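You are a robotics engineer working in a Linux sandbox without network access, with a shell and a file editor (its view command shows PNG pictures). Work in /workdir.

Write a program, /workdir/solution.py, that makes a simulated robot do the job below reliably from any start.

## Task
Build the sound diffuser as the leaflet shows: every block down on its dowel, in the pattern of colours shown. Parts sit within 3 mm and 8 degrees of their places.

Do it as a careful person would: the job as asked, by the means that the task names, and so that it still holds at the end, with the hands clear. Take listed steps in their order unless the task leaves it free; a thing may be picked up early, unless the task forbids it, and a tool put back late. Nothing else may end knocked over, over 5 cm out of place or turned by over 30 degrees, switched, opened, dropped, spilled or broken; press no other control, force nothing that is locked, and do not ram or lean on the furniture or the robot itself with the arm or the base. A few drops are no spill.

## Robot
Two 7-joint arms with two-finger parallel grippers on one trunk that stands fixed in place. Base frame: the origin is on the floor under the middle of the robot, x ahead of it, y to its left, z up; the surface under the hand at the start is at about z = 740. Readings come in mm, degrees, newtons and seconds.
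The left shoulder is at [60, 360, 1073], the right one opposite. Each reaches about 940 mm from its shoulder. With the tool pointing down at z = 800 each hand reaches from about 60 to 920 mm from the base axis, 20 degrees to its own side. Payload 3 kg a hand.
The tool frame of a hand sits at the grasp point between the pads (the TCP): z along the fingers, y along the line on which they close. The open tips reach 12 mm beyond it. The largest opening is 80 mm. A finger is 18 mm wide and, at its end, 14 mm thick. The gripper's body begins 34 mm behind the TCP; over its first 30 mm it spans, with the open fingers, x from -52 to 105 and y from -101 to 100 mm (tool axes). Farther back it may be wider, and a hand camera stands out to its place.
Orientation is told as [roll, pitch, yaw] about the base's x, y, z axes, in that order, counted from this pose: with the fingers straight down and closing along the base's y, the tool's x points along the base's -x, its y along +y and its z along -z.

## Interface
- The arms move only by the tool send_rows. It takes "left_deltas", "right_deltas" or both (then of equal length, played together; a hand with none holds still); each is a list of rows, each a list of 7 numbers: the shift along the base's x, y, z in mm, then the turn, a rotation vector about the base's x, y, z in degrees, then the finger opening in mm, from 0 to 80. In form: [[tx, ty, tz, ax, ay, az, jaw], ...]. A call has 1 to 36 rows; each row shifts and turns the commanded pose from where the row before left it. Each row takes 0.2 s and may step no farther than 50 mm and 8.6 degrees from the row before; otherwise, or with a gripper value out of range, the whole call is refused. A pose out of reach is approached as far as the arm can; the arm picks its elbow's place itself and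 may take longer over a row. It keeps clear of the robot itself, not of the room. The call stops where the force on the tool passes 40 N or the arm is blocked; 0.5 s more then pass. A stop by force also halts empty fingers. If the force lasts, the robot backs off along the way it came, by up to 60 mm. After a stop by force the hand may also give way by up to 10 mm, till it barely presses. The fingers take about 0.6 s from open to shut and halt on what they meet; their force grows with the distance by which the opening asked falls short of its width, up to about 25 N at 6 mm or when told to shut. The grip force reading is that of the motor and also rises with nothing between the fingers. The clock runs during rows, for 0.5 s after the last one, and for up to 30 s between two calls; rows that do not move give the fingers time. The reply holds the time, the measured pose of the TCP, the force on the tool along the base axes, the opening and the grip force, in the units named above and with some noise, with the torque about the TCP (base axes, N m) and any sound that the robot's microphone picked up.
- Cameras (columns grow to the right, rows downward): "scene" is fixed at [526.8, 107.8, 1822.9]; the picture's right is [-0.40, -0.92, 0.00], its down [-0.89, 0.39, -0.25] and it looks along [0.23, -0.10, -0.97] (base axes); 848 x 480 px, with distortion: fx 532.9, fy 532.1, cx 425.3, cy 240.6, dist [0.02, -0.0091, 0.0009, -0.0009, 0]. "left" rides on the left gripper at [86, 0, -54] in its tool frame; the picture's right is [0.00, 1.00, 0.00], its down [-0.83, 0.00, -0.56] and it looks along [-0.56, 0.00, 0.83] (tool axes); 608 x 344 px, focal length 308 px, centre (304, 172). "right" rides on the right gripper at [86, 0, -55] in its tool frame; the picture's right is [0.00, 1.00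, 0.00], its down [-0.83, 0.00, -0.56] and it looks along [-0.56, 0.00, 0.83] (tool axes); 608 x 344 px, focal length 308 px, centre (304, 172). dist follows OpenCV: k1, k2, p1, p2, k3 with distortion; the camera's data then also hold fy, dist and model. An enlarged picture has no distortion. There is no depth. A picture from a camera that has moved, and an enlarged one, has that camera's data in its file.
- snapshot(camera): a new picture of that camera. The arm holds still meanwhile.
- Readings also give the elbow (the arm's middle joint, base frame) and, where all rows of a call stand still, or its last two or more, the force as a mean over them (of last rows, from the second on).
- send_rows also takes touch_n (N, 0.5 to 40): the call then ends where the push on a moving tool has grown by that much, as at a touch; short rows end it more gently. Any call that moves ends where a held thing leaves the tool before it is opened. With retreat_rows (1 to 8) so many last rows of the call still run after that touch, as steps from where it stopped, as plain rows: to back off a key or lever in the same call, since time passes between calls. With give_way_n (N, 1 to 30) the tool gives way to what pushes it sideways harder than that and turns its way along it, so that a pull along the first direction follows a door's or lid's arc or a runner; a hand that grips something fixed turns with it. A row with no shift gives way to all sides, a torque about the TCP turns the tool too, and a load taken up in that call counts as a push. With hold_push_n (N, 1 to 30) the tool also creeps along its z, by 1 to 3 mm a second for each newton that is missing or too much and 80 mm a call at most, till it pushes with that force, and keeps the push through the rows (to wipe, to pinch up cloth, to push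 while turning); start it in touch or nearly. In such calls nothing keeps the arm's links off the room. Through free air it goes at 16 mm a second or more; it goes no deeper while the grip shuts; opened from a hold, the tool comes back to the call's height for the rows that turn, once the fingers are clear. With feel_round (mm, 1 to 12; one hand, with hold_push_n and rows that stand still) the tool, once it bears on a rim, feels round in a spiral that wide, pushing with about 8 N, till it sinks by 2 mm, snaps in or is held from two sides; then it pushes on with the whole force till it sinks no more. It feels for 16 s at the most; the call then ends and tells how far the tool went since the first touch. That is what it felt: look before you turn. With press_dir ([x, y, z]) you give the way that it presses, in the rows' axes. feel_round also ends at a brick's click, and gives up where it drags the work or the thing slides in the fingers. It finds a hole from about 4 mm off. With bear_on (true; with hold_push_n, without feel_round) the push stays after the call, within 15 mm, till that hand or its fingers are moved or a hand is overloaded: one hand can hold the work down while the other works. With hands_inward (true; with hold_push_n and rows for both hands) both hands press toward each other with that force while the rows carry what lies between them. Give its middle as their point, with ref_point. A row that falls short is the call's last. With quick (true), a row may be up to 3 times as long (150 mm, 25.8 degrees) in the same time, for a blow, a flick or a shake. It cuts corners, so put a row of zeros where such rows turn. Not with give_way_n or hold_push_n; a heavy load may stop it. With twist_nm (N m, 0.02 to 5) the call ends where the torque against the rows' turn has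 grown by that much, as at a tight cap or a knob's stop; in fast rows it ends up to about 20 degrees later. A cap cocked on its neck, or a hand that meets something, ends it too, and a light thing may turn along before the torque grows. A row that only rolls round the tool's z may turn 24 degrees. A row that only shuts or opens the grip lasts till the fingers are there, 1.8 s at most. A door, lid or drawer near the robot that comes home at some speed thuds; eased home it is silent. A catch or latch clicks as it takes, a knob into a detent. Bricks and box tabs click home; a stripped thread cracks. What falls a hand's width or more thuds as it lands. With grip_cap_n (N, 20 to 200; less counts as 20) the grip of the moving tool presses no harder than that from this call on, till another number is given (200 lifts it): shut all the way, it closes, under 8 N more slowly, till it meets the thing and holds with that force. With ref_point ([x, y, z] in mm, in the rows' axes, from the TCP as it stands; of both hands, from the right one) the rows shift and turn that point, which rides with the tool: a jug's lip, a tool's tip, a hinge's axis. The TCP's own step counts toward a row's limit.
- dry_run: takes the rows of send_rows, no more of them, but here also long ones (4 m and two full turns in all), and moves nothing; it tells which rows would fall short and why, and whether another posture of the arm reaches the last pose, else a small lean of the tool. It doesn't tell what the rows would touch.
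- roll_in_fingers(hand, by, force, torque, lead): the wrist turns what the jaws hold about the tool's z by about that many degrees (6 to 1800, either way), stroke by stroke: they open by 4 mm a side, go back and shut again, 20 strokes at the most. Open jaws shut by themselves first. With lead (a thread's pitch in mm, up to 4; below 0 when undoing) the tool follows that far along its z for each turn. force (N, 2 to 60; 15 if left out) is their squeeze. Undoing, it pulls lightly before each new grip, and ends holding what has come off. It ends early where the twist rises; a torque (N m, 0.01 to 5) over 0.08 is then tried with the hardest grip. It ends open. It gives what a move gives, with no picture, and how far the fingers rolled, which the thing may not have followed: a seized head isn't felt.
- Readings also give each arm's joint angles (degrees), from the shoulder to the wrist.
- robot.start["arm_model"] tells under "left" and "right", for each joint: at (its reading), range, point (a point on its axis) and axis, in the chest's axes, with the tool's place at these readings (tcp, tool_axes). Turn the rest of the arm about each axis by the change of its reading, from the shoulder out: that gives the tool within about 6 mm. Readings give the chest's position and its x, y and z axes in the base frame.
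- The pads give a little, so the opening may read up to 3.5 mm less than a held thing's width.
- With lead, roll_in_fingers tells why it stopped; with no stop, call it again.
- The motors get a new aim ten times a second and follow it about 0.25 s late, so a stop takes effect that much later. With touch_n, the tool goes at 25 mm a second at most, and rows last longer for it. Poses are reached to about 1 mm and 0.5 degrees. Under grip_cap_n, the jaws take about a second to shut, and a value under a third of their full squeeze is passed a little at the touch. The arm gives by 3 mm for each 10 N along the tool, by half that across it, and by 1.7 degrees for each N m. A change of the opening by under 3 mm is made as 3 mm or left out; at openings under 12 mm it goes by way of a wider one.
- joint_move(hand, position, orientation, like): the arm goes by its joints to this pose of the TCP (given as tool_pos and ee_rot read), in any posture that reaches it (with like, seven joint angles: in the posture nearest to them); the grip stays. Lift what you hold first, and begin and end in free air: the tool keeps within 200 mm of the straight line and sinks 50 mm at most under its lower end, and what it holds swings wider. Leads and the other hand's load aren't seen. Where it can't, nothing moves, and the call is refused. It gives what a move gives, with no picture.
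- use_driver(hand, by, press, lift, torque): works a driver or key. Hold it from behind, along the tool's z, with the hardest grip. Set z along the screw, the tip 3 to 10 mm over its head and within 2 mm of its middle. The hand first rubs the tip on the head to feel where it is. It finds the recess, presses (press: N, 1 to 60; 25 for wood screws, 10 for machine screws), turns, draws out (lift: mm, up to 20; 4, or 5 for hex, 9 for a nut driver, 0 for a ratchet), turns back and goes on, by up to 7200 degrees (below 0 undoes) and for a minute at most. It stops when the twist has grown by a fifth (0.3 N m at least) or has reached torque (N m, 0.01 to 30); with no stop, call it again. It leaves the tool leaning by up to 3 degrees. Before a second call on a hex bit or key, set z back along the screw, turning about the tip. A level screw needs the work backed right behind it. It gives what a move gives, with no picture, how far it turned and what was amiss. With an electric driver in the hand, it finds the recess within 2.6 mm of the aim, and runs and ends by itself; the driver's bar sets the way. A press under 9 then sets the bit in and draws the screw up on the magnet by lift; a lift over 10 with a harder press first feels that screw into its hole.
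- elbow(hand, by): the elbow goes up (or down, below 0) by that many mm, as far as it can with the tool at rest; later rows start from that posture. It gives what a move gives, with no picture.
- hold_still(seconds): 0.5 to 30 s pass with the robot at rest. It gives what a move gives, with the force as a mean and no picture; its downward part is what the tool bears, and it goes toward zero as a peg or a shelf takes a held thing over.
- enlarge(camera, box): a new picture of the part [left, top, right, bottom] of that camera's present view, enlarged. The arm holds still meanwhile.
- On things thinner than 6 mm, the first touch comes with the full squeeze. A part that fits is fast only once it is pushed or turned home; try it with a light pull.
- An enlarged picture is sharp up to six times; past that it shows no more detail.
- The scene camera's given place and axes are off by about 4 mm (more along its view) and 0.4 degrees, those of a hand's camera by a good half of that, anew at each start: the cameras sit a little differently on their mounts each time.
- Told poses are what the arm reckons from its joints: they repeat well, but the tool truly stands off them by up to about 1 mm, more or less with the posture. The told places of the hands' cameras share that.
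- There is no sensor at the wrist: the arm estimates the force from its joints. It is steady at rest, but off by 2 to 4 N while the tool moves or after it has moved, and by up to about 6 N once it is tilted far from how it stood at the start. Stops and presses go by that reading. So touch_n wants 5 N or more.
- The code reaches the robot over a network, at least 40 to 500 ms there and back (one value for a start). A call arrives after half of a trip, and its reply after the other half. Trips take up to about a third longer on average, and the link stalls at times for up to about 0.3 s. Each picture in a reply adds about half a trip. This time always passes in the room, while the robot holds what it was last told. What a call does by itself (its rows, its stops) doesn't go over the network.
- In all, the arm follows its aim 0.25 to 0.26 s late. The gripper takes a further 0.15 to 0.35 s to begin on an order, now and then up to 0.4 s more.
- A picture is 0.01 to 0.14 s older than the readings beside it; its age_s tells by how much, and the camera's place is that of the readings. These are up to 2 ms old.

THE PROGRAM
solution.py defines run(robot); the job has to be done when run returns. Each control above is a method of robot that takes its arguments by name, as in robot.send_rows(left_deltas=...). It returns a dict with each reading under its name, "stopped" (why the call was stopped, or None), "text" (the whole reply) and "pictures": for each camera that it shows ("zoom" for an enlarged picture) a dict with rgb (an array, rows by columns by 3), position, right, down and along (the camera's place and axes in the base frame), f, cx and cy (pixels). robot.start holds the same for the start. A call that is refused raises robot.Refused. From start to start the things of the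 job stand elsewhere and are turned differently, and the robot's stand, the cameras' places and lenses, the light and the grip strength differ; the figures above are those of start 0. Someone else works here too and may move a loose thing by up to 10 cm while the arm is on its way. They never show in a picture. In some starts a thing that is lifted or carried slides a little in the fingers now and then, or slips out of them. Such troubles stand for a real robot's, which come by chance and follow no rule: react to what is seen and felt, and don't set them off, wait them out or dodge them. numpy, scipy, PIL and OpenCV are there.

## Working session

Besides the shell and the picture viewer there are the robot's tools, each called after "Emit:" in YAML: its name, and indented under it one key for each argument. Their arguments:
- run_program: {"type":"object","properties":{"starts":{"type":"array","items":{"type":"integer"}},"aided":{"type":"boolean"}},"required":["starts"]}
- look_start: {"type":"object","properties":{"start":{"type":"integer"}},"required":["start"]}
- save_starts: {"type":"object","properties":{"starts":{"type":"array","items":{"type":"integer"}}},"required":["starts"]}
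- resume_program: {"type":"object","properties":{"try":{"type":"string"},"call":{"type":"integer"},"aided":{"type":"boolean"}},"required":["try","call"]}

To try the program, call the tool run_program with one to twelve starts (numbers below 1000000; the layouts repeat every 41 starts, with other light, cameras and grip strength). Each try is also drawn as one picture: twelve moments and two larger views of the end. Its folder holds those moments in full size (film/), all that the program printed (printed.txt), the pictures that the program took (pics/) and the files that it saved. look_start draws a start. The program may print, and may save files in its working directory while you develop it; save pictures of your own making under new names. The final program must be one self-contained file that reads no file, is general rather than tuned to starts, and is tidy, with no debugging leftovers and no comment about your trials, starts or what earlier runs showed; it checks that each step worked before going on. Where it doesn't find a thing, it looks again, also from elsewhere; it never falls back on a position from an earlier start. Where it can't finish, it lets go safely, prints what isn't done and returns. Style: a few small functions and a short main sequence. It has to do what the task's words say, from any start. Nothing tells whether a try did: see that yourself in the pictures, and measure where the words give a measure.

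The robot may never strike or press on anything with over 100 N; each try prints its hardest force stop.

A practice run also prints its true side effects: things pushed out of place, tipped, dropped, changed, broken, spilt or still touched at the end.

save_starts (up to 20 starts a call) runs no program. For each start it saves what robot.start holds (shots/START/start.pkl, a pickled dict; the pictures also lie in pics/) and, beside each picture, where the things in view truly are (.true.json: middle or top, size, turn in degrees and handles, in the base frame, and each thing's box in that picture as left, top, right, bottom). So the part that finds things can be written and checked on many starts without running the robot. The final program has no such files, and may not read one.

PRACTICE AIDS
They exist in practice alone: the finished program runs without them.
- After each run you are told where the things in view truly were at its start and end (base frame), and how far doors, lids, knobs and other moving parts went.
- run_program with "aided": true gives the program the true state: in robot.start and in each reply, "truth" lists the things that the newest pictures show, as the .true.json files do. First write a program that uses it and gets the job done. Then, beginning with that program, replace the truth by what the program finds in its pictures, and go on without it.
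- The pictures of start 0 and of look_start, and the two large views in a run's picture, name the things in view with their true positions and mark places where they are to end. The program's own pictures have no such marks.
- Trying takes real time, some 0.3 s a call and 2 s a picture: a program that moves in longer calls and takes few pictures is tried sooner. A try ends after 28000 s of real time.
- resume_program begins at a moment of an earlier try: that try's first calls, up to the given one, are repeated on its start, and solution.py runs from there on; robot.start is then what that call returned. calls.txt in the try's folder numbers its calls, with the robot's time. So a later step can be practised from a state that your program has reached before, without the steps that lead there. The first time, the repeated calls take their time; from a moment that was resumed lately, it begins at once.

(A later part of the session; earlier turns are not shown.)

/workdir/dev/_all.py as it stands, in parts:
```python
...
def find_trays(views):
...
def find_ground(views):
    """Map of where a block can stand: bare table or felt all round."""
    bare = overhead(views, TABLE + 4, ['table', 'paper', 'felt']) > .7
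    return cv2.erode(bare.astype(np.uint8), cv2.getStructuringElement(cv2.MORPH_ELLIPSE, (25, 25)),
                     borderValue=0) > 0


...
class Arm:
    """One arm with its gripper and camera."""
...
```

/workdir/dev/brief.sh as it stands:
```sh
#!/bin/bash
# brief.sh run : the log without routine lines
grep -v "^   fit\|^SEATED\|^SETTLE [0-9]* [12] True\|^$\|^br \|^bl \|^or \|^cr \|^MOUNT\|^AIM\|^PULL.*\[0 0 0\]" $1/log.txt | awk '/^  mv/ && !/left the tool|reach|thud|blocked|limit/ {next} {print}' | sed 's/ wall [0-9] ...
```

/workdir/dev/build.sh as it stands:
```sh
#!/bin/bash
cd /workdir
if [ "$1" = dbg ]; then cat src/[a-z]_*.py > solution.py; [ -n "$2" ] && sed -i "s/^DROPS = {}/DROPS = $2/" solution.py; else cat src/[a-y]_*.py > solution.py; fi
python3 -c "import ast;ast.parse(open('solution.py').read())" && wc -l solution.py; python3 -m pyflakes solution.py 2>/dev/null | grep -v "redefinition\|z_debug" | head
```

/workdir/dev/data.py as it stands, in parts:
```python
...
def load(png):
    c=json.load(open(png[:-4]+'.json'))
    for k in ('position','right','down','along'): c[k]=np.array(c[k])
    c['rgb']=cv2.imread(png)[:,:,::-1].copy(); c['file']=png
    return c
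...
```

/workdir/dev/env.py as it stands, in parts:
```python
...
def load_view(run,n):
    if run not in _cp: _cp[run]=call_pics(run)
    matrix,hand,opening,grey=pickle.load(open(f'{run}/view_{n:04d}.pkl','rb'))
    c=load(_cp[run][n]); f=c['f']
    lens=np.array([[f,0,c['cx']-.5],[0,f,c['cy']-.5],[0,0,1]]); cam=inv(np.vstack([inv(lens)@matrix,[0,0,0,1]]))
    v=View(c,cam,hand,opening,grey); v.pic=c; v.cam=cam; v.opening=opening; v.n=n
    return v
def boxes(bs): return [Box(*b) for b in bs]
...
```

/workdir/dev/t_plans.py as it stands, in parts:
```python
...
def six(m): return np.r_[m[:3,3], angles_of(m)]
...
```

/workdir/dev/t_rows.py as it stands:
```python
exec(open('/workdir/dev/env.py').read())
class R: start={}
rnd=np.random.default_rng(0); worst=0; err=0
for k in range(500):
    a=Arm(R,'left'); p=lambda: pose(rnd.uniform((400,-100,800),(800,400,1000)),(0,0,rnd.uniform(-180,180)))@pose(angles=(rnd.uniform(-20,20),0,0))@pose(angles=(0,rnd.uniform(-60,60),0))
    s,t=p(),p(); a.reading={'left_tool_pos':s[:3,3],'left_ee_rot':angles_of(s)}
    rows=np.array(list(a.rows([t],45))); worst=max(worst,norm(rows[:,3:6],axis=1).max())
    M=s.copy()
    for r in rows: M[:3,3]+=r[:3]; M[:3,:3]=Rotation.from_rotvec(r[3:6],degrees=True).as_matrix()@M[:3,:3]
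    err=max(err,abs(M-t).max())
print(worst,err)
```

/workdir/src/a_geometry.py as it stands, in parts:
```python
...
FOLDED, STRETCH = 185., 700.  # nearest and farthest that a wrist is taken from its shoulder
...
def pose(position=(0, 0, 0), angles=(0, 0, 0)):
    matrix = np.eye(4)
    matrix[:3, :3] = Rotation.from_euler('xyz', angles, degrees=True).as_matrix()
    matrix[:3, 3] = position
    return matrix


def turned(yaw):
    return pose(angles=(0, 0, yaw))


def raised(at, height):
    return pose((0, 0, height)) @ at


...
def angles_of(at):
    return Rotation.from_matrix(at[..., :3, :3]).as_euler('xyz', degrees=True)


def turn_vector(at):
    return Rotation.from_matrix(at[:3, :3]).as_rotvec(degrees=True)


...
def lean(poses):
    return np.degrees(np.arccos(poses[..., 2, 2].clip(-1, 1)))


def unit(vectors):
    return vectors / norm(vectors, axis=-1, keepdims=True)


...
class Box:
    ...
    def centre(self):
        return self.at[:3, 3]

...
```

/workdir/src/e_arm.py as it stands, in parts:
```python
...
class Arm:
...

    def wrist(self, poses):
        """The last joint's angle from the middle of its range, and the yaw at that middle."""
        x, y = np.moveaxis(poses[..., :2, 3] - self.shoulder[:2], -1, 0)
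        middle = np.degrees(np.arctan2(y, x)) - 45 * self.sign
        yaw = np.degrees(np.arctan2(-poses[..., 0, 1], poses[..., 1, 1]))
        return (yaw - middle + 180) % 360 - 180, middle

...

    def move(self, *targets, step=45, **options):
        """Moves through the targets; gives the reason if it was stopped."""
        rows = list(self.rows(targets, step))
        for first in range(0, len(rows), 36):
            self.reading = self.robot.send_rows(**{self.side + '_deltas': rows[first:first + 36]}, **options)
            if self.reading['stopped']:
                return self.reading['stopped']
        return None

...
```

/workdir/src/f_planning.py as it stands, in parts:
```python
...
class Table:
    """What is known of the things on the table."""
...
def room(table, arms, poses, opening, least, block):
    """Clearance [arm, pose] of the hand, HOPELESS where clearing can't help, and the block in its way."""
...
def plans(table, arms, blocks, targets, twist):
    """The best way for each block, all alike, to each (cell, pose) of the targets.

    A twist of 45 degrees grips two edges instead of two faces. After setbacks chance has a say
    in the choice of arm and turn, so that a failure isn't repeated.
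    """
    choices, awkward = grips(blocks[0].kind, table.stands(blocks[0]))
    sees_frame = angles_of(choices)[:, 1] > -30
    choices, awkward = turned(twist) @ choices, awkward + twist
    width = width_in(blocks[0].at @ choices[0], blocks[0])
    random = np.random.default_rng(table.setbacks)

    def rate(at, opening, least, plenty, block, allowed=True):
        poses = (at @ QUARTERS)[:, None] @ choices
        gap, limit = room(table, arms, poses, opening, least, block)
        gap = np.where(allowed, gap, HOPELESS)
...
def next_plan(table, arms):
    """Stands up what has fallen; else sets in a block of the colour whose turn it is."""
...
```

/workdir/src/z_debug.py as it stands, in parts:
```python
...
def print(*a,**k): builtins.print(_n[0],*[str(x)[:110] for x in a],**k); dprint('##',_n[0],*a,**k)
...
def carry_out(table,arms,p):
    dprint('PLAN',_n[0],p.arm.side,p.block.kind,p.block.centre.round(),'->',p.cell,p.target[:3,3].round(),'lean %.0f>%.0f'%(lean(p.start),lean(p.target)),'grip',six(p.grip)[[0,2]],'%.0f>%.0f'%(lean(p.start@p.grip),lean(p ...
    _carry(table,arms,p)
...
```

```bash
cd /workdir; cat dev/t_plans.py | head -12; cat > dev/t_edgegrip.py <<'E'
from t_plans import *
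run='/workdir/runs/018_start5'
frame,placed,blocks=pickle.load(open(run+'/end.pkl','rb'))
ns,colour,spot,known=pickle.load(open(run+'/stray_0602.pkl','rb'))
V=[load_view(run,k) for k in pickle.load(open(sorted(glob.glob(run+'/spots_*'))[-1],'rb'))[0]]
t=Table(); t.frame=frame; t.placed=placed; t.blocks=boxes(blocks); t.leaflet=boxes(known)[0]; t.trays=find_trays(V); t.middle=np.mean([x.centre[1] for x in t.trays]); t.ground=find_ground(V)
arms=[Arm(R,'left'),Arm(R,'right')]; t0=time.time()
p=next_plan(t,arms); print(p.arm.side,p.block.kind,six(p.start),six(p.grip),six(p.start@p.grip),six(p.target),six(p.target@p.grip),p.score,time.time()-t0)
E
cd dev; python3 t_edgegrip.py
```

```text
from env import *
class R: 
    start={s+k:v for s in ('left','right') for k,v in (('_tool_pos',[500,0,1000]),('_ee_rot',[0,0,0]))}
def six(m): return np.r_[m[:3,3], angles_of(m)]
def table_of(run):
    V=views_of(run); t=Table(); nominal=pose((-85.68,0,54.31),(145.78,0,90)); P=pics(run); c=P[6]
    v=View(c,camera_pose(c),camera_pose(c)@inv(nominal),80,table_grey(P[3]['rgb']))
    m,t.pattern,q,paper=find_panel(v); t.leaflet=leaflet_box(v,q,paper)
    t.trays=find_trays(V); t.middle=np.mean([x.centre[1] for x in t.trays]); t.frame=find_frame(V,{}); t.ground=find_ground(V)
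    t.blocks=find_standing(V,dict(cream=5,orange=5,blue=4,brown=4),t.trays,[t.leaflet,frame_body(t.frame)])
    return t
if __name__=='__main__':
left blue [ 637.05    1.2   818.09   39.57  -51.09 -128.34] [12.73 12.73 31.   -0.   48.   45.  ] [639.75  20.63 848.1  -15.82 -11.4  -69.58] [459. 213. 780.   0.   0. -90.] [471.73 200.27 811.     0.    48.   -45.  ] -41.3615235228497 7.4829747676849365/workdir/dev/_all.py:944: UserWarning: Gimbal lock detected. Setting third angle to zero since it is not possible to uniquely determine all angles.
  plan = max((plan for twist in twists for plan in plans(table, arms, blocks, targets, twist)),
```

```bash
cd /workdir; sed -i 's/sees_frame = angles_of(choices)\[:, 1\] > -30/sees_frame = choices[:, 0, 2] > -.5  # tilted farther, the camera looks past it/' src/f_planning.py; sed -i "s/'grip',six(p.grip)\[\[0,2\]\]/'grip',six(p.grip)[[0,2,5]]/" src/z_debug.py; dev/build.sh dbg '{4:0.97, 10:0.97, 14:0.97, 16:0.97, 19:0.97, 22:0.97}'
```

```text
1473 solution.py
```

Emit:
run_program:
  starts: [10,11,12,13]

```text
start 10: the program ran to its end; ended at 3616 s after 1296 calls; force stops 0; side effects: none; picture: runs/019_start10/film.png
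truly, at the start (base frame, mm): diffuser frame middle [781.0, 63.0, 755.0], turned 121.0 degrees; cream block middle [662.0, 469.0, 763.0], turned -86.0 degrees; orange block middle [666.0, -345.0, 775.0], turned -93.0 degrees; cream block middle [633.0, 356.0, 763.0], turned 150.0 degrees; blue block middle [858.0, 469.0, 788.0], turned -81.0 degrees; brown block middle [828.0, 382.0, 800.0], turned 132.0 degrees; orange block middle [761.0, -197.0, 775.0], turned 176.0 degrees; orange block middle [738.0, 401.0, 775.0], turned -14.0 degrees; brown block middle [840.0, -235.0, 800.0], turned -104.0 degrees; blue block middle [874.0, -155.0, 788.0], turned -56.0 degrees; cream block middle [573.0, -63.0, 755.0], turned 3.0 degrees; orange block middle [760.0, 469.0, 775.0], turned -98.0 degrees; blue block middle [738.0, -332.0, 788.0], turned 163.0 degrees; blue block middle [738.0, 287.0, 788.0], turned -63.0 degrees; cream block middle [553.0, 458.0, 755.0], turned -36.0 degrees; brown block middle [885.0, -342.0, 800.0], turned 169.0 degrees
truly, at the end (base frame, mm): diffuser frame middle [627.0, 51.0, 755.0], turned 120.0 degrees; cream block middle [627.0, 75.0, 770.0], turned -149.0 degrees; orange block middle [689.0, -32.0, 782.0], turned -60.0 degrees; cream block middle [725.0, -11.0, 770.0], turned -149.0 degrees; blue block middle [586.0, 146.0, 795.0], turned 30.0 degrees; brown block middle [669.0, 4.0, 807.0], turned 30.0 degrees; orange block middle [592.0, 54.0, 782.0], turned -150.0 degrees; orange block middle [606.0, 111.0, 782.0], turned -59.0 degrees; brown block middle [612.0, 19.0, 807.0], turned -60.0 degrees; blue block middle [648.0, 39.0, 795.0], turned -60.0 degrees; cream block middle [684.0, 60.0, 770.0], turned -60.0 degrees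; orange block middle [621.0, 167.0, 782.0], turned -150.0 degrees; blue block middle [653.0, -53.0, 795.0], turned 30.0 degrees; blue block middle [663.0, 96.0, 795.0], turned -150.0 degrees; cream block middle [550.0, 125.0, 770.0], turned -60.0 degrees; brown block middle [571.0, 90.0, 807.0], turned -60.0 degrees
47 Setback: a cream block is not where it was.
130 Setback: a cream block slipped out.
164 Setback: a cream block is not where it was.
216 Setback: a cream block is not where it was.
320 Setback: the right arm stopped in row 4 (right hand): the held thing left the tool; the commanded pose is now 
408 Setback: a orange block slipped out.
526 Setback: a blue block slipped out.
658 Setback: a blue block slipped out.
756 Setback: the left arm stopped in row 18 (left hand): the held thing left the tool; the commanded pose is now t
829 Setback: a blue block slipped out.
876 Setback: the left arm stopped in row 2 (left hand): the held thing left the tool; the commanded pose is now th
921 Setback: the left arm stopped in row 7 (left hand): the held thing left the tool; the commanded pose is now th
996 Setback: the left arm stopped in row 2 (left hand): the arm was blocked; the commanded pose is now the measure
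1102 Setback: a brown block slipped out.
1208 Setback: the right arm stopped in row 14 (right hand): the held thing left the tool; the commanded pose is now
1296 wall 88 cpu 1107

start 11: the program ran to its end; ended at 1733 s after 596 calls; force stops 0; side effects: none; picture: runs/019_start11/film.png
truly, at the start (base frame, mm): diffuser frame middle [688.0, -112.0, 755.0], turned 1.0 degrees; cream block middle [614.0, 133.0, 763.0], turned -22.0 degrees; orange block middle [602.0, -488.0, 775.0], turned 99.0 degrees; cream block middle [614.0, 213.0, 763.0], turned 170.0 degrees; blue block middle [778.0, 319.0, 788.0], turned -15.0 degrees; brown block middle [677.0, 251.0, 800.0], turned 24.0 degrees; orange block middle [714.0, -328.0, 775.0], turned -92.0 degrees; orange block middle [743.0, 252.0, 775.0], turned -23.0 degrees; brown block middle [848.0, -425.0, 800.0], turned -96.0 degrees; blue block middle [791.0, -350.0, 788.0], turned -30.0 degrees; cream block middle [591.0, -315.0, 763.0], turned 31.0 degrees; orange block middle [692.0, 315.0, 775.0], turned 73.0 degrees; blue block middle [691.0, -514.0, 788.0], turned -106.0 degrees; blue block middle [687.0, 165.0, 788.0], turned -2.0 degrees; cream block middle [401.0, 307.0, 755.0], turned -40.0 degrees; brown block middle [775.0, -467.0, 800.0], turned -171.0 degrees
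truly, at the end (base frame, mm): diffuser frame middle [570.0, -50.0, 755.0], turned 2.0 degrees; cream block middle [468.0, -106.0, 770.0], turned 2.0 degrees; orange block middle [674.0, -100.0, 782.0], turned -179.0 degrees; cream block middle [590.0, -62.0, 770.0], turned -178.0 degrees; blue block middle [375.0, 234.0, 780.0], turned -90.0 degrees; brown block middle [677.0, 251.0, 800.0], turned 24.0 degrees; orange block middle [467.0, -65.0, 782.0], turned 2.0 degrees; orange block middle [743.0, 252.0, 775.0], turned -23.0 degrees; brown block middle [848.0, -425.0, 800.0], turned -96.0 degrees; blue block middle [791.0, -350.0, 788.0], turned -30.0 degrees; cream block middle [551.0, -104.0, 770.0], turned 92.0 degrees; orange block middle [336.0, -140.0, 767.0], turned -93.0 degrees; blue block middle [691.0, -514.0, 788.0], turned -106.0 degrees; blue block middle [687.0, 165.0, 788.0], turned -2.0 degrees; cream block middle [507.0, -23.0, 770.0], turned -88.0 degrees; brown block middle [775.0, -467.0, 800.0], turned -171.0 degrees
92 Setback: a cream block slipped out.
177 Setback: the right arm stopped in row 4 (right hand): the held thing left the tool; the commanded pose is now 
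298 Setback: a orange block slipped out.
348 Setback: the left arm fell short.
389 Setback: the left arm stopped in row 8 (left hand): the held thing left the tool; the commanded pose is now th
431 Setback: the left arm stopped in row 5 (left hand): the held thing left the tool; the commanded pose is now th
527 Setback: the right arm stopped in row 5 (right hand): the held thing left the tool; the commanded pose is now 
593 Setback: the right arm stopped in row 4 (right hand): the held thing left the tool; the commanded pose is now 
596 Not done. Cells (row, column) without their block: [(0, 0), (0, 2), (0, 3), (0, 4), (1, 1), (1, 2), (1, 4), (1, 5), (2, 1), (2, 3), (2, 4)]
596 wall 161 cpu 602

start 12: the program ran to its end; ended at 3023 s after 1088 calls; force stops 1, the hardest at 40 N; side effects: none; picture: runs/019_start12/film.png
truly, at the start (base frame, mm): diffuser frame middle [732.0, 83.0, 755.0], turned -90.0 degrees; cream block middle [667.0, 463.0, 763.0], turned -126.0 degrees; orange block middle [574.0, -323.0, 767.0], turned -48.0 degrees; cream block middle [643.0, 306.0, 763.0], turned 140.0 degrees; blue block middle [839.0, 457.0, 788.0], turned 152.0 degrees; brown block middle [862.0, 393.0, 800.0], turned -96.0 degrees; orange block middle [723.0, -125.0, 775.0], turned -119.0 degrees; orange block middle [767.0, 378.0, 775.0], turned 53.0 degrees; brown block middle [856.0, -219.0, 800.0], turned -85.0 degrees; blue block middle [871.0, -137.0, 788.0], turned 28.0 degrees; cream block middle [562.0, -16.0, 755.0], turned 109.0 degrees; orange block middle [762.0, 464.0, 775.0], turned -141.0 degrees; blue block middle [759.0, -329.0, 788.0], turned 150.0 degrees; blue block middle [741.0, 286.0, 788.0], turned -177.0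 degrees; cream block middle [559.0, 288.0, 755.0], turned 99.0 degrees; brown block middle [842.0, -306.0, 800.0], turned -173.0 degrees
truly, at the end (base frame, mm): diffuser frame middle [686.0, 72.0, 755.0], turned -93.0 degrees; cream block middle [638.0, 177.0, 770.0], turned 179.0 degrees; orange block middle [628.0, -29.0, 782.0], turned -2.0 degrees; cream block middle [711.0, -32.0, 770.0], turned -1.0 degrees; blue block middle [670.0, -30.0, 795.0], turned -3.0 degrees; brown block middle [480.0, 129.0, 792.0], turned 1.0 degrees; orange block middle [672.0, 11.0, 782.0], turned -2.0 degrees; orange block middle [715.0, 50.0, 782.0], turned -2.0 degrees; brown block middle [631.0, 13.0, 807.0], turned -2.0 degrees; blue block middle [633.0, 54.0, 795.0], turned 88.0 degrees; cream block middle [634.0, 95.0, 770.0], turned 177.0 degrees; orange block middle [636.0, 136.0, 782.0], turned 177.0 degrees; blue block middle [675.0, 93.0, 795.0], turned 177.0 degrees; blue block middle [720.0, 174.0, 795.0], turned 177.0 degrees; cream block middle [718.0, 132.0, 770.0], turned -1.0 degrees; brown block middle [842.0, -306.0, 800.0], turned -173.0 degrees
91 Setback: a cream block slipped out.
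195 Setback: the right arm stopped in row 7 (right hand): the held thing left the tool; the commanded pose is now 
235 Setback: the right arm stopped in row 10 (right hand): the held thing left the tool; the commanded pose is now
306 Setback: a orange block slipped out.
409 Setback: the left arm stopped in row 5 (left hand): the held thing left the tool; the commanded pose is now th
450 Setback: the left arm stopped in row 6 (left hand): the held thing left the tool; the commanded pose is now th
491 Setback: a orange block slipped out.
532 Setback: the left arm stopped in row 16 (left hand): the held thing left the tool; the commanded pose is now t
615 Setback: a orange block slipped out.
665 Setback: the fingers missed a orange block.
810 Setback: a blue block slipped out.
882 Setback: a blue block slipped out.
983 Setback: the left arm stopped in row 11 (left hand): the held thing left the tool; the commanded pose is now t
1025 Setback: the left arm stopped in row 26 (left hand): the held thing left the tool; the commanded pose is now t
1077 Setback: the left arm fell short.
1080 Setback: the left arm fell short.
1083 Setback: the left arm fell short.
1086 Setback: the left arm fell short.
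1088 Not done. Cells (row, column) without their block: [(0, 2), (0, 4)]
1088 wall 232 cpu 1020

start 13: the program ran to its end; ended at 940 s after 344 calls; force stops 0; side effects: none; picture: runs/019_start13/film.png
truly, at the start (base frame, mm): diffuser frame middle [666.0, 126.0, 755.0], turned -25.0 degrees; cream block middle [559.0, 483.0, 763.0], turned 68.0 degrees; orange block middle [592.0, -187.0, 775.0], turned -151.0 degrees; cream block middle [447.0, 301.0, 755.0], turned -70.0 degrees; blue block middle [791.0, 484.0, 788.0], turned -102.0 degrees; brown block middle [774.0, 419.0, 800.0], turned -93.0 degrees; orange block middle [636.0, -91.0, 775.0], turned 45.0 degrees; orange block middle [657.0, 437.0, 775.0], turned -61.0 degrees; brown block middle [779.0, -172.0, 800.0], turned -68.0 degrees; blue block middle [766.0, -79.0, 788.0], turned 40.0 degrees; cream block middle [552.0, -117.0, 763.0], turned -80.0 degrees; orange block middle [675.0, 502.0, 775.0], turned -98.0 degrees; blue block middle [647.0, -255.0, 788.0], turned -54.0 degrees; blue block middle [649.0, 343.0, 788.0], turned 36.0 degrees; cream block middle [560.0, 341.0, 763.0], turned 130.0 degrees; brown block middle [728.0, -259.0, 800.0], turned 162.0 degrees
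truly, at the end (base frame, mm): diffuser frame middle [577.0, 114.0, 755.0], turned -25.0 degrees; cream block middle [532.0, 166.0, 770.0], turned 65.0 degrees; orange block middle [648.0, 23.0, 782.0], turned 155.0 degrees; cream block middle [461.0, 109.0, 770.0], turned -115.0 degrees; blue block middle [791.0, 484.0, 788.0], turned -102.0 degrees; brown block middle [774.0, 419.0, 800.0], turned -93.0 degrees; orange block middle [498.0, 91.0, 782.0], turned 65.0 degrees; orange block middle [478.0, 146.0, 782.0], turned -115.0 degrees; brown block middle [333.0, -207.0, 792.0], turned 0.0 degrees; blue block middle [766.0, -79.0, 788.0], turned 40.0 degrees; cream block middle [682.0, 98.0, 770.0], turned -26.0 degrees; orange block middle [607.0, 132.0, 782.0], turned 155.0 degrees; blue block middle [647.0, -255.0, 788.0], turned -54.0 degrees; blue block middle [649.0, 343.0, 788.0], turned 36.0 degrees; cream block middle [590.0, 94.0, 770.0], turned 66.0 degrees; brown block middle [728.0, -259.0, 800.0], turned 162.0 degrees
90 Setback: a cream block slipped out.
111 Setback: the right arm fell short.
232 Setback: a orange block slipped out.
254 Setback: the right arm fell short.
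275 Setback: the right arm fell short.
296 Setback: the right arm fell short.
319 Setback: the right arm fell short.
342 Setback: the right arm fell short.
344 Not done. Cells (row, column) without their block: [(0, 0), (0, 2), (0, 4), (1, 1), (1, 2), (1, 4), (1, 5), (2, 3), (2, 4)]
344 wall 323 cpu 286
```

```bash
cd /workdir; for s in 10 11 12; do grep -h "^PLAN\|left the tool\|^   fit [0-9]* \(cream\|orange\|blue\|brown\)" runs/019_start$s/log.txt | grep -v "^##" | awk '/^PLAN/{p=$0;f=""} /^   fit/{f=f" "$NF} /left the tool/{print p; print "     ",f, substr($0,1,135)}' | sed 's/  */ /g; s/\.[ ,]/ /g; s/ wall.*//; s/stopped in//' | cut -c1-190; echo; done
```

```text
PLAN 313 right cream [ 637 -276 763.] -> (0, 1) [635 -18 770.] lean 0>0 grip [ 0 12 0.] 0>0 score 8.6
 0.97 0.95 mv 320 r t974 [ 635.4 -277.3 879.6 -0.5 -0.1 -41.7] err [ 1.1 -259.3 -32.8] F [-1.3, 0.5, -1.5] w 0.0  row 4 (righ
PLAN 748 left brown [828 384 800.] -> None [480 255 792.] lean 0>0 grip [ 0 43.5 0 ] 0>0 score 14.2
 0.98 0.98 mv 756 l t2208 [525.1 279.5 980.6 0.1 0 -81.9] err [46.1 24.5 -0.3] F [-0.7, -0.4, -1.4] w 10.7  row 18 (left hand): 
PLAN 867 left blue [552 219 759.] -> None [459 255 780.] lean 90>0 grip [ 6 31 0.] 30>60 score 6.5
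 0.95 0.88 0.92 mv 876 l t2566 [465.2 256 941.9 0.8 60.4 1 ] err [ 0.2 1 115.9] F [-3.7, 0.5, -0.1] w 0.0  row 2 (left hand): 
PLAN 913 left blue [534 274 759.] -> None [438 276 780.] lean 90>0 grip [-18 36 0.] 30>60 score -1.2
 0.69 0.91 mv 921 l t2701 [568.8 261.9 957 0.5 29.7 -15.7] err [130.5 -32.7 -3.5] F [-0.9, -1.1, -1.9] w 3.9  row 7 (left hand):
PLAN 1201 right brown [ 885 -342 800.] -> (0, 4) [570 89 808.] lean 0>0 grip [-6 43.5 0 ] 12>12 score 9.2
 0.96 0.93 mv 1208 r t3389 [ 696.1 -273.7 982.3 -0.2 -12.3 10.2] err [ 123 -357.2 0.4] F [-0.2, 0.9, -1.2] w 0.0  row 14 (r

PLAN 170 right cream [ 501 -310 755.] -> (1, 3) [592 -61 770.] lean 0>0 grip [0 9 0.] 0>0 score 10.3
 1.00 0.98 mv 177 r t507 [ 500.3 -309.1 874.9 0 0.1 89.4] err [ -91.7 -247.1 -34.5] F [-0.6, -0.5, -1.9] w 0.0  row 4 (rig
PLAN 382 left orange [567 153 770.] -> None [501 318 768.] lean 89>0 grip [-6 18.5 0 ] 54>36 score 6.1
 1.00 0.96 mv 389 l t1105 [ 561.5 140.1 931.8 -10.9 49.6 -104.6] err [ 66.4 -177.8 0.3] F [0.7, -0.4, 0.8] w 0.0  row 8 (left
PLAN 424 left orange [510 193 759.] -> None [501 129 760.] lean 90>90 grip [-6 18.5 0 ] 1>0 score -14.4
 1.00 0.95 mv 431 l t1240 [492 193.2 906.2 -0.6 0.3 177.9] err [ 4.9 76.5 -5.1] F [-0.7, -1.4, -1.3] w 0.0  row 5 (left hand): th
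PLAN 520 right orange [ 396 -312 768.] -> (1, 4) [633 -59 782.] lean 0>0 grip [ 0 18.5 0 ] 0>0 score 24.4
 1.00 1.00 mv 527 r t1532 [ 396.3 -312.8 904.4 -0.1 0 -89.4] err [-236.4 -253.7 -27 ] F [1.0, 0.4, -3.9] w 0.0  row 5 (righ
PLAN 586 right orange [ 333 -143 768.] -> (1, 4) [632 -60 782.] lean 0>0 grip [ 0 18.5 0 ] 0>0 score 27.1
 1.00 0.98 mv 593 r t1730 [ 333.9 -142.4 896.9 -0.3 0.1 0.6] err [-298.8 -82.4 -33.8] F [1.2, 0.9, -4.5] w 0.0  row 4 (righ

PLAN 188 right cream [ 692 -251 763.] -> (1, 3) [675 62 770.] lean 0>0 grip [0 9 0.] 12>12 score 7.6
 1.00 0.92 mv 195 r t568 [ 691.8 -225.8 909.6 0.2 -11.8 8.9] err [ 16.6 -288.2 0.4] F [0.2, -1.1, -1.0] w 0.0  row 7 (righ
PLAN 228 right cream [ 693 -251 763.] -> (1, 3) [674 61 770.] lean 0>0 grip [0 9 0.] 12>12 score 7.6
 1.00 0.94 mv 235 r t686 [ 688.2 -157 908.6 -0.1 -12.2 29.1] err [ 13.6 -218.3 0.2] F [0.1, -0.5, -1.2] w 6.1  row 10 (rig
PLAN 401 left orange [762 464 776.] -> (2, 1) [634 144 782.] lean 0>0 grip [-6 18.5 0 ] 0>0 score 12.8
 0.98 0.89 mv 409 l t1189 [757.9 469 925.8 -0.1 0 -51.5] err [124.1 319 -4.6] F [2.2, -0.4, 2.3] w 0.0  row 5 (left hand): t
PLAN 443 left orange [741 477 776.] -> (2, 1) [633 144 782.] lean 0>0 grip [ 0 18.5 0 ] 0>0 score 14.2
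 1.00 0.99 mv 450 l t1310 [734.7 477.6 930.5 0.1 -0.1 23.5] err [101.1 333.5 -0.2] F [1.7, -0.4, 0.4] w 8.2  row 6 (left hand): t
PLAN 525 left orange [536 259 760.] -> None [396 66 768.] lean 89>0 grip [-18 18.5 0 ] 47>42 score 6.2
 1.00 0.72 mv 532 l t1568 [429.5 122 931.9 0.2 -17 1.4] err [51.5 55.4 0.7] F [2.5, -0.1, -0.7] w 0.0  row 16 (left hand): th
PLAN 976 left brown [862 393 800.] -> (0, 2) [716 91 808.] lean 0>0 grip [ 0 43.5 0 ] 12>12 score 11.5
 0.96 0.98 mv 983 l t2794 [720.5 390.4 980.5 0.1 -12 -5.9] err [ 4.2 299.4 -0.1] F [3.7, 0.8, -1.0] w 0.0  row 11 (left hand): 
PLAN 1018 left brown [675 390 767.] -> None [396 192 792.] lean 90>0 grip [12 0 0.] 36>54 score 2.9
 1.00 0.92 mv 1025 l t2899 [446.6 218.1 937.2 -0.2 38 -72.7] err [50.6 37.9 0.4] F [2.7, 3.6, -0.3] w 29.6  row 26 (left hand): t
```

```bash
cd /workdir; dev/brief.sh runs/019_start13 230 | grep -B3 "fell short" | grep -v "^--" | head -24;  dev/brief.sh runs/019_start12 230 | tail -14; dev/brief.sh runs/019_start11 230 | grep -B4 "fell short"; dev/brief.sh runs/019_start10 230 | grep -B4 "^## 996"
```

```text
 mv 89 l t252 [681.5 97.5 911.8 -0.2 0 -25 ] err [ 0.1 -0.1 -0.1] F [0.0, -0.7, -0.8] w 0.0 ['heard: thud']
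## 90 Setback: a cream block slipped out.
FRAME [571.48 103.31 -24.68] 0.86
## 111 Setback: the right arm fell short.
 mv 231 r t628 [628.9 76.5 930.9 0 0.2 155.7] err [ 0.3 0.2 -0.8] F [3.1, -0.1, 0.7] w 0.0 ['heard: thud']
## 232 Setback: a orange block slipped out.
FRAME [571.79 103.49 -24.66] 0.82
## 254 Setback: the right arm fell short.
FRAME [571.67 103.37 -24.63] 0.84
## 275 Setback: the right arm fell short.
FRAME [571.79 103.5 -24.65] 0.81
## 296 Setback: the right arm fell short.
ELBOW 306 left [97.1, 254.1, 1379.9] [100.9, 270.7, 1383.8] 0.4 79.6
ELBOW 309 left [233.8, 206.3, 1302.0] [175.9, 328.1, 1377.2] 0.4 79.6
FRAME [571.56 103.68 -24.63] 0.82
## 319 Setback: the right arm fell short.
ELBOW 323 left [230.0, 285.0, 1340.9] [219.1, 329.1, 1356.1] 0.3 79.6
ELBOW 326 left [271.0, 295.0, 1314.0] [262.0, 338.0, 1328.9] 0.8 79.6
FRAME [571.49 103.72 -24.61] 0.84
## 342 Setback: the right arm fell short.
SURVEY 1060 2 16
PLAN 1060 left brown [538 320 759.] -> None [480 129 792.] lean 90>0 grip [-18 43.5 0 ] 48>42 score 3.2
 mv 1073 l t3012 [501.8 129.4 924.7 0.4 -26.9 -63.2] err [-78.2 0.4 0.7] F [0.1, 0.2, 0.8] w 79.7 ['left hand out of reach, approached as far as the arm can: row 13 (row 13: joint 3, 6 at its end (1 is at the shoulder); short by 3
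 mv 1075 l t3013 [501.9 129.2 923.5 0.4 -26.9 -63.6] err [14.8 -6.9 11 ] F [0.2, 0.5, 1.2] w 79.7 ['left hand out of reach, approached as far as the arm can: row 1 (row 1: joint 3, 6 at its end (1 is at the shoulder); short by 1.0
 mv 1077 l t3014 [499.5 132 922.6 0.8 -25.9 -64.2] err [ 19.5 -97 10.1] F [2.2, -1.1, 2.4] w 79.7 ['left hand out of reach, approached as far as the arm can: row 1 (row 1: joint 3, 6 at its end (1 is at the shoulder); short by 11.
## 1077 Setback: the left arm fell short.
 mv 1080 l t3017 [497.8 132.8 929.5 1.2 -26.2 -64.4] err [-102.2 -253 -245.5] F [2.8, 0.4, 0.1] w 79.7 ['left hand out of reach, approached as far as the arm can: row 1 (row 1: joint 3, 6 at its end (1 is at the shoulder); short b
## 1080 Setback: the left arm fell short.
 mv 1083 l t3019 [498.4 139.1 934.6 1.6 -25.2 -63.1] err [ -81.6 -246.7 -215.4] F [1.9, -0.3, 0.2] w 79.7 ['left hand out of reach, approached as far as the arm can: row 1 (row 1: joint 3, 6 at its end (1 is at the shoulder); shor
## 1083 Setback: the left arm fell short.
 mv 1086 l t3022 [498.5 141.3 936.2 1.6 -24.5 -62.1] err [ -61.5 -244.5 -238.8] F [1.1, -1.5, 0.1] w 79.7 ['left hand out of reach, approached as far as the arm can: row 1 (row 1: joint 3, 6 at its end (1 is at the shoulder); shor
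## 1086 Setback: the left arm fell short.
## 1088 Not done Cells (row, column) without their block: [(0, 2), (0, 4)]
## 1088 cpu 1020
STRAY 333 orange [567 156 770.] 6 or 0.91 [565 154]; ([565  154  770  89  8  -9.]), 'lean 89', 'hole 0.33 0.00') 20s
SURVEY 333 11 7
PLAN 333 left orange [565 154 770.] -> None [501 318 768.] lean 89>0 grip [-6 18.5 0 ] 53>36 score 3.6
 mv 342 l t950 [496.2 317.7 865 -0.7 -35.4 0.6] err [ 0.1 -0.6 64 ] F [-0.4, -0.7, -0.1] w 39.4 ['left hand out of reach, approached as far as the arm can: row 3 (row 3: joint 6 at its end (1 is at the shoulder); short by 21.0 mm 
## 348 Setback: the left arm fell short.
PLAN 987 left blue [458 255 779.] -> None [396 276 760.] lean 180>90 grip [ 0 -31 180.] 60>30 score -14.6
ELBOW 988 left [257.0, 221.8, 1293.8] [265.9, 267.2, 1309.0] 0.6 49.6
 mv 995 l t2885 [ 419.7 295.9 956.8 0.3 -27.8 -137.4] err [-0.3 -0.1 0.4] F [-0.5, -0.2, -1.2] w 39.8 the arm was blocked; the commanded pose ['the left forearm leant on something, up to 48 N', 'hardest press of base, trunk or arm
 mv 996 l t2886 [ 419.5 295.7 956.3 0.2 -27.5 -136.9] err [-38 40.3 -0.1] F [0.1, -0.3, -1.3] w 39.8 the arm was blocked; the commanded pose ['the left forearm leant on something, up to 29 N', 'hardest press of base, trunk or arm 
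## 996 Setback: the left arm the arm was blocked; the commanded pose is now the measured one.
```

```bash
cd /workdir; cat > dev/t_slides.py <<'E'
import glob,re,sys
for run in sorted(glob.glob('runs/01[1589]*')+glob.glob('runs/02*')):
    try: L=open(run+'/log.txt').read().split('\nPLAN')[1:]
    except: continue
    out=[]
    for p in L:
        fits=re.findall(r'fit \d+ (cream|orange|blue|brown) \[([^\]]*)\] ([\d.]+)',p.split('##')[0])
        if 'left the tool' in p.split('##')[0]: out.append('OUT')
        elif len(fits)>2:
            f=[x for x in fits[2:4] if float(x[2])>.55]
            if not f: out.append('?'); continue
            v=[float(x) for x in f[0][1].split()]
            if abs(v[2])>1.8 or abs(v[0])>2.2 or abs(v[4])>3: out.append('%s(%.0f,%.0f,%.0f°)'%(f[0][0][:2],v[0],v[2],v[4]))
    print(run[5:],len(L),' '.join(out))
E
python3 dev/t_slides.py
```

```text
011_start0 11 OUT
011_start1 24 or(1,-2,-2°) or(3,-2,-0°) br(-1,-4,-1°) br(-1,-5,-1°) br(-0,-4,-1°) br(-0,-5,-1°) br(0,-5,-1°)
011_start2 18 or(1,-2,-1°)
011_start3 13 or(0,-2,-3°)
015_start3 18 
015_start4 23 OUT or(-1,2,-0°) OUT OUT
015_start5 1 
015_start6 18 
018_start5 22 OUT OUT OUT OUT
018_start7 29 OUT br(0,-3,-0°) OUT
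018_start8 30 cr(-2,0,-1°) br(-1,-2,-0°) br(-1,-3,-1°)
018_start9 33 
019_start10 45 cr(3,-1,-1°) OUT bl(1,2,-0°) bl(1,-2,2°) OUT OUT OUT br(1,-2,-1°) br(1,-3,-1°) OUT
019_start11 21 OUT OUT OUT or(-1,3,1°) OUT OUT
019_start12 41 OUT OUT OUT OUT OUT OUT OUT
019_start13 11 
```

```bash
cd /workdir; grep -B2 "^## \(111\|254\) " runs/019_start13/log.txt | cut -c1-100,200-900 | grep -o "mv.*" | cut -c1-330;  grep "mv \(110\|111\|254\) " runs/019_start13/log.txt | grep -o "mv.*" | cut -c1-330; grep "mv 995" runs/019_start10/log.txt | cut -c130-600; python3 - <<'E'
import pickle,numpy as np
d=pickle.load(open('/workdir/shots/0/start.pkl','rb'))
for s in ('left','right'):
    m=d['arm_model'][s]
    for k,v in m.items():
        if k=='joints':
            for j in v: print(j)
        else: print(k,v)
E
```

```text
mv 111 r t313 [ 655.1   29.8 1052.9   -0.1   25.2   78.6] err [  5.2   1.7 147.9] F [1.9, -0.7, -0.6] w 80.0  ['right hand out of reach, approached as far as the arm can: row 14 (row 14: the arm is stretched; short by 4.0 mm and 4.0 degrees)']
mv 111 r t313 [ 655.1   29.8 1052.9   -0.1   25.2   78.6] err [  5.2   1.7 147.9] F [1.9, -0.7, -0.6] w 80.0  ['right hand out of reach, approached as far as the arm can: row 14 (row 14: the arm is stretched; short by 4.0 mm and 4.0 degrees)']
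mv 254 r t690 [ 648.6   56.4 1069.8   -0.1   26.7   93.1] err [ 16.7 -34.7 164.8] F [1.2, 1.1, 0.1] w 80.0  ['right hand out of reach, approached as far as the arm can: row 12 (row 12: the arm is stretched; short by 3.0 mm and 3.0 degrees)']
left hand): the arm was blocked; the commanded pose ['the left forearm leant on something, up to 48 N', 'hardest press of base, trunk or arm so far: 45 N', 'stops so far: 1']
at [26.45, -0.37, 8.88, 130.09, 0.08, 50.24, 35.3]
range [[-164.0, 164.0], [-99.0, 99.0], [-164.0, 164.0], [6.0, 174.0], [-164.0, 164.0], [-33.0, 179.0], [-209.0, 119.0]]
point [[60.0, 360.0, 0.0], [60.0, 360.0, 0.0], [58.2, 360.9, 316.0], [125.5, 313.2, 316.5], [409.5, 112.1, 134.5], [409.5, 112.1, 134.5], [481.4, 61.2, 27.6]]
axis [[0.0, 0.0, -1.0], [0.4455, 0.8953, 0.0], [0.0058, -0.0029, -1.0], [0.5783, 0.8158, 0.001], [-0.6278, 0.4443, 0.6392], [0.5776, 0.8163, -0.0001], [-0.0004, 0.0004, 1.0]]
slides [False, False, False, False, False, False, False]
tcp [481.4, 61.1, -72.4]
tool_axes [[-1.0, -0.0004, -0.0004], [-0.0004, 1.0, -0.0004], [0.0004, -0.0004, -1.0]]
at [4.82, -6.22, 2.93, 139.55, 0.45, 46.71, 7.45]
range [[-164.0, 164.0], [-99.0, 99.0], [-164.0, 164.0], [6.0, 174.0], [-164.0, 164.0], [-33.0, 179.0], [-209.0, 119.0]]
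point [[60.0, -360.0, 0.0], [60.0, -360.0, 0.0], [25.9, -362.9, 314.1], [107.1, -351.8, 323.1], [440.1, -307.7, 119.5], [440.1, -307.7, 119.5], [527.3, -296.4, 12.4]]
axis [[0.0, 0.0, 1.0], [-0.084, 0.9965, 0.0], [-0.108, -0.0091, 0.9941], [-0.1345, 0.9909, -0.0055], [0.7212, 0.094, -0.6863], [-0.1292, 0.9916, 0.0002], [-0.0009, 0.0, -1.0]]
slides [False, False, False, False, False, False, False]
tcp [527.2, -296.4, -87.6]
tool_axes [[-1.0, 0.0005, 0.0009], [0.0005, 1.0, 0.0], [-0.0009, 0.0, -1.0]]
```

```bash
cd /workdir; grep -n "stretch\|wrist(" src/[a-y]_*.py | grep -v "^src/e_arm"; python3 - <<'E'
p='src/e_arm.py'; s=open(p).read()
old=s[s.index("    def wrist(self"):s.index("    def move(self")]
new='''    def posture(self, poses):
        """With the elbow up: the wrist's distance from the shoulder, how far its bend is from
        the straight line where the arm loses its way, and its turn from the middle of its range."""
        up = poses[..., :3, 2]
        forearm = offset = poses[..., :3, 3] + 207 * up - self.shoulder
        for _ in range(3):
            outward = unit(np.cross(up, np.cross(forearm, up)))
            wrist = offset - 88 * outward
            stretch, ahead = norm(wrist, axis=-1, keepdims=True), unit(wrist * (1, 1, 0))
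            dip = np.arccos((stretch / 786 + 60.6 / stretch).clip(-1, 1)) + .21 - np.arcsin(wrist[..., 2:] / stretch)
            bend = (up * (ahead * np.sin(dip) + (0, 0, 1) * np.cos(dip))).sum(-1)
            forearm = ahead * np.cos(dip) - (0, 0, 1) * np.sin(dip)
            forearm += ahead * (.3 - bend[..., None]).clip(0)
        x, y = np.moveaxis(np.einsum('...i,...ij->...j', outward, poses[..., :3, :2]), -1, 0)
        turn = (np.degrees(np.arctan2(-y, x)) + 45 * self.sign + 180) % 360 - 180
        return stretch[..., 0], bend - .6 * abs(np.cross(ahead, up)[..., 2]), turn

    def reaches(self, poses, middle):
        """Whether the hand gets there, and above it, with the wrist clear of the other arm and the room."""
        stretch, bend, turn = self.posture(np.array([poses, raised(poses, 150)]))
        outward = self.sign * (poses[..., 1, 3] + 207 * poses[..., 1, 2] - middle)
        easy = (stretch > FOLDED) & (stretch < STRETCH) & (bend > -.25) & (abs(turn) < 148 - .2 * lean(poses))
        return easy.all(0) & (outward > -260) & (outward < 520) & (lean(poses) < 65)

    def path(self, start, end, step):
        """Poses in a straight line to the end, the hand's turn staying within the wrist's range."""
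        def state(at):
            tilt = np.cross((0, 0, 1), at[:3, 2]) / np.sinc(lean(at) / 180)
            yaw = angles_of(inv(tilted(tilt)) @ at)[2]
            x, y = at[:2, 3] - self.shoulder[:2]
            about = np.degrees(np.arctan2(y, x)) - 45 * self.sign + self.posture(at)[2]
            return np.r_[at[:3, 3], tilt, (yaw - about + 180) % 360 - 180 + about]

        shift, tilt, spin = map(norm, np.split(state(end) - state(start), (3, 6)))
        count = int(np.ceil(max(shift / step, (np.degrees(tilt) + spin) / 8.4)))
        return [pose(between[:3]) @ tilted(between[3:6]) @ turned(between[6])
                for between in np.linspace(state(start), state(end), 1 + count)[1:]]

    def rows(self, targets, step):
        last = self.at
        for target in targets:
            for at in self.path(last, target, step):
                yield [*(at - last)[:3, 3].tolist(), *turn_vector(at @ inv(last)).tolist(), self.jaw]
                last = at
        yield [0.] * 6 + [self.jaw]

'''
s=s.replace(old,new); open(p,'w').write(s)
p='src/a_geometry.py'; s=open(p).read()
s=s.replace('''def raised(''','''def tilted(vector):
    return pose(angles=Rotation.from_rotvec(vector).as_euler('xyz', degrees=True))


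def raised(''')
open(p,'w').write(s)
E
cat > dev/t_post.py <<'E'
from t_plans import *
a=Arm(R,'left')
for p,j in (((481.5,61.1,1000.6,0,0,0),(50.2,35.3)),((551,21,906,0,0,0),(42,34)),((405,300,764,0,0,0),0),((465,256,830,0.8,60,1),0),((496,317,801,0,-35,.6),0),((420,296,956,0,-28,-137),0),((502,129,925,0,-27,-63),0),((480,129,835,0,-42,-63),0)):
    at=pose(p[:3],p[3:]); print(p,np.array(a.posture(at)),a.reaches(at,0),j)
E
cd dev; python3 t_post.py; cd ..; python3 dev/t_rows.py
```

```text
src/f_planning.py:75:    return np.array([(arm.wrist(poses)[0] / 150) ** 2 + (arm.stretch(poses) / STRETCH) ** 20 +
src/f_planning.py:192:            far = np.array([arm.stretch(pose(shift) @ seats) > STRETCH - 15 for arm in arms])
src/g_actions.py:61:    for station in stations[arm.wrist(stations)[0].argsort()]:
(481.5, 61.1, 1000.6, 0, 0, 0) [449.36   0.77  80.34] True (50.2, 35.3)
(551, 21, 906, 0, 0, 0) [510.23   0.68  79.62] True (42, 34)
(405, 300, 764, 0, 0, 0) [281.32   0.03  54.87] True 0
(465, 256, 830, 0.8, 60, 1) [552.42   0.89  51.4 ] True 0
(496, 317, 801, 0, -35, 0.6) [296.14  -0.74  34.29] False 0
(420, 296, 956, 0, -28, -137) [ 365.17    0.65 -102.59] True 0
(502, 129, 925, 0, -27, -63) [354.47  -0.03 -26.71] True 0
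(480, 129, 835, 0, -42, -63) [333.61  -0.61 -54.83] False 0
8.168772889032047 2.4980018054066022e-15
```

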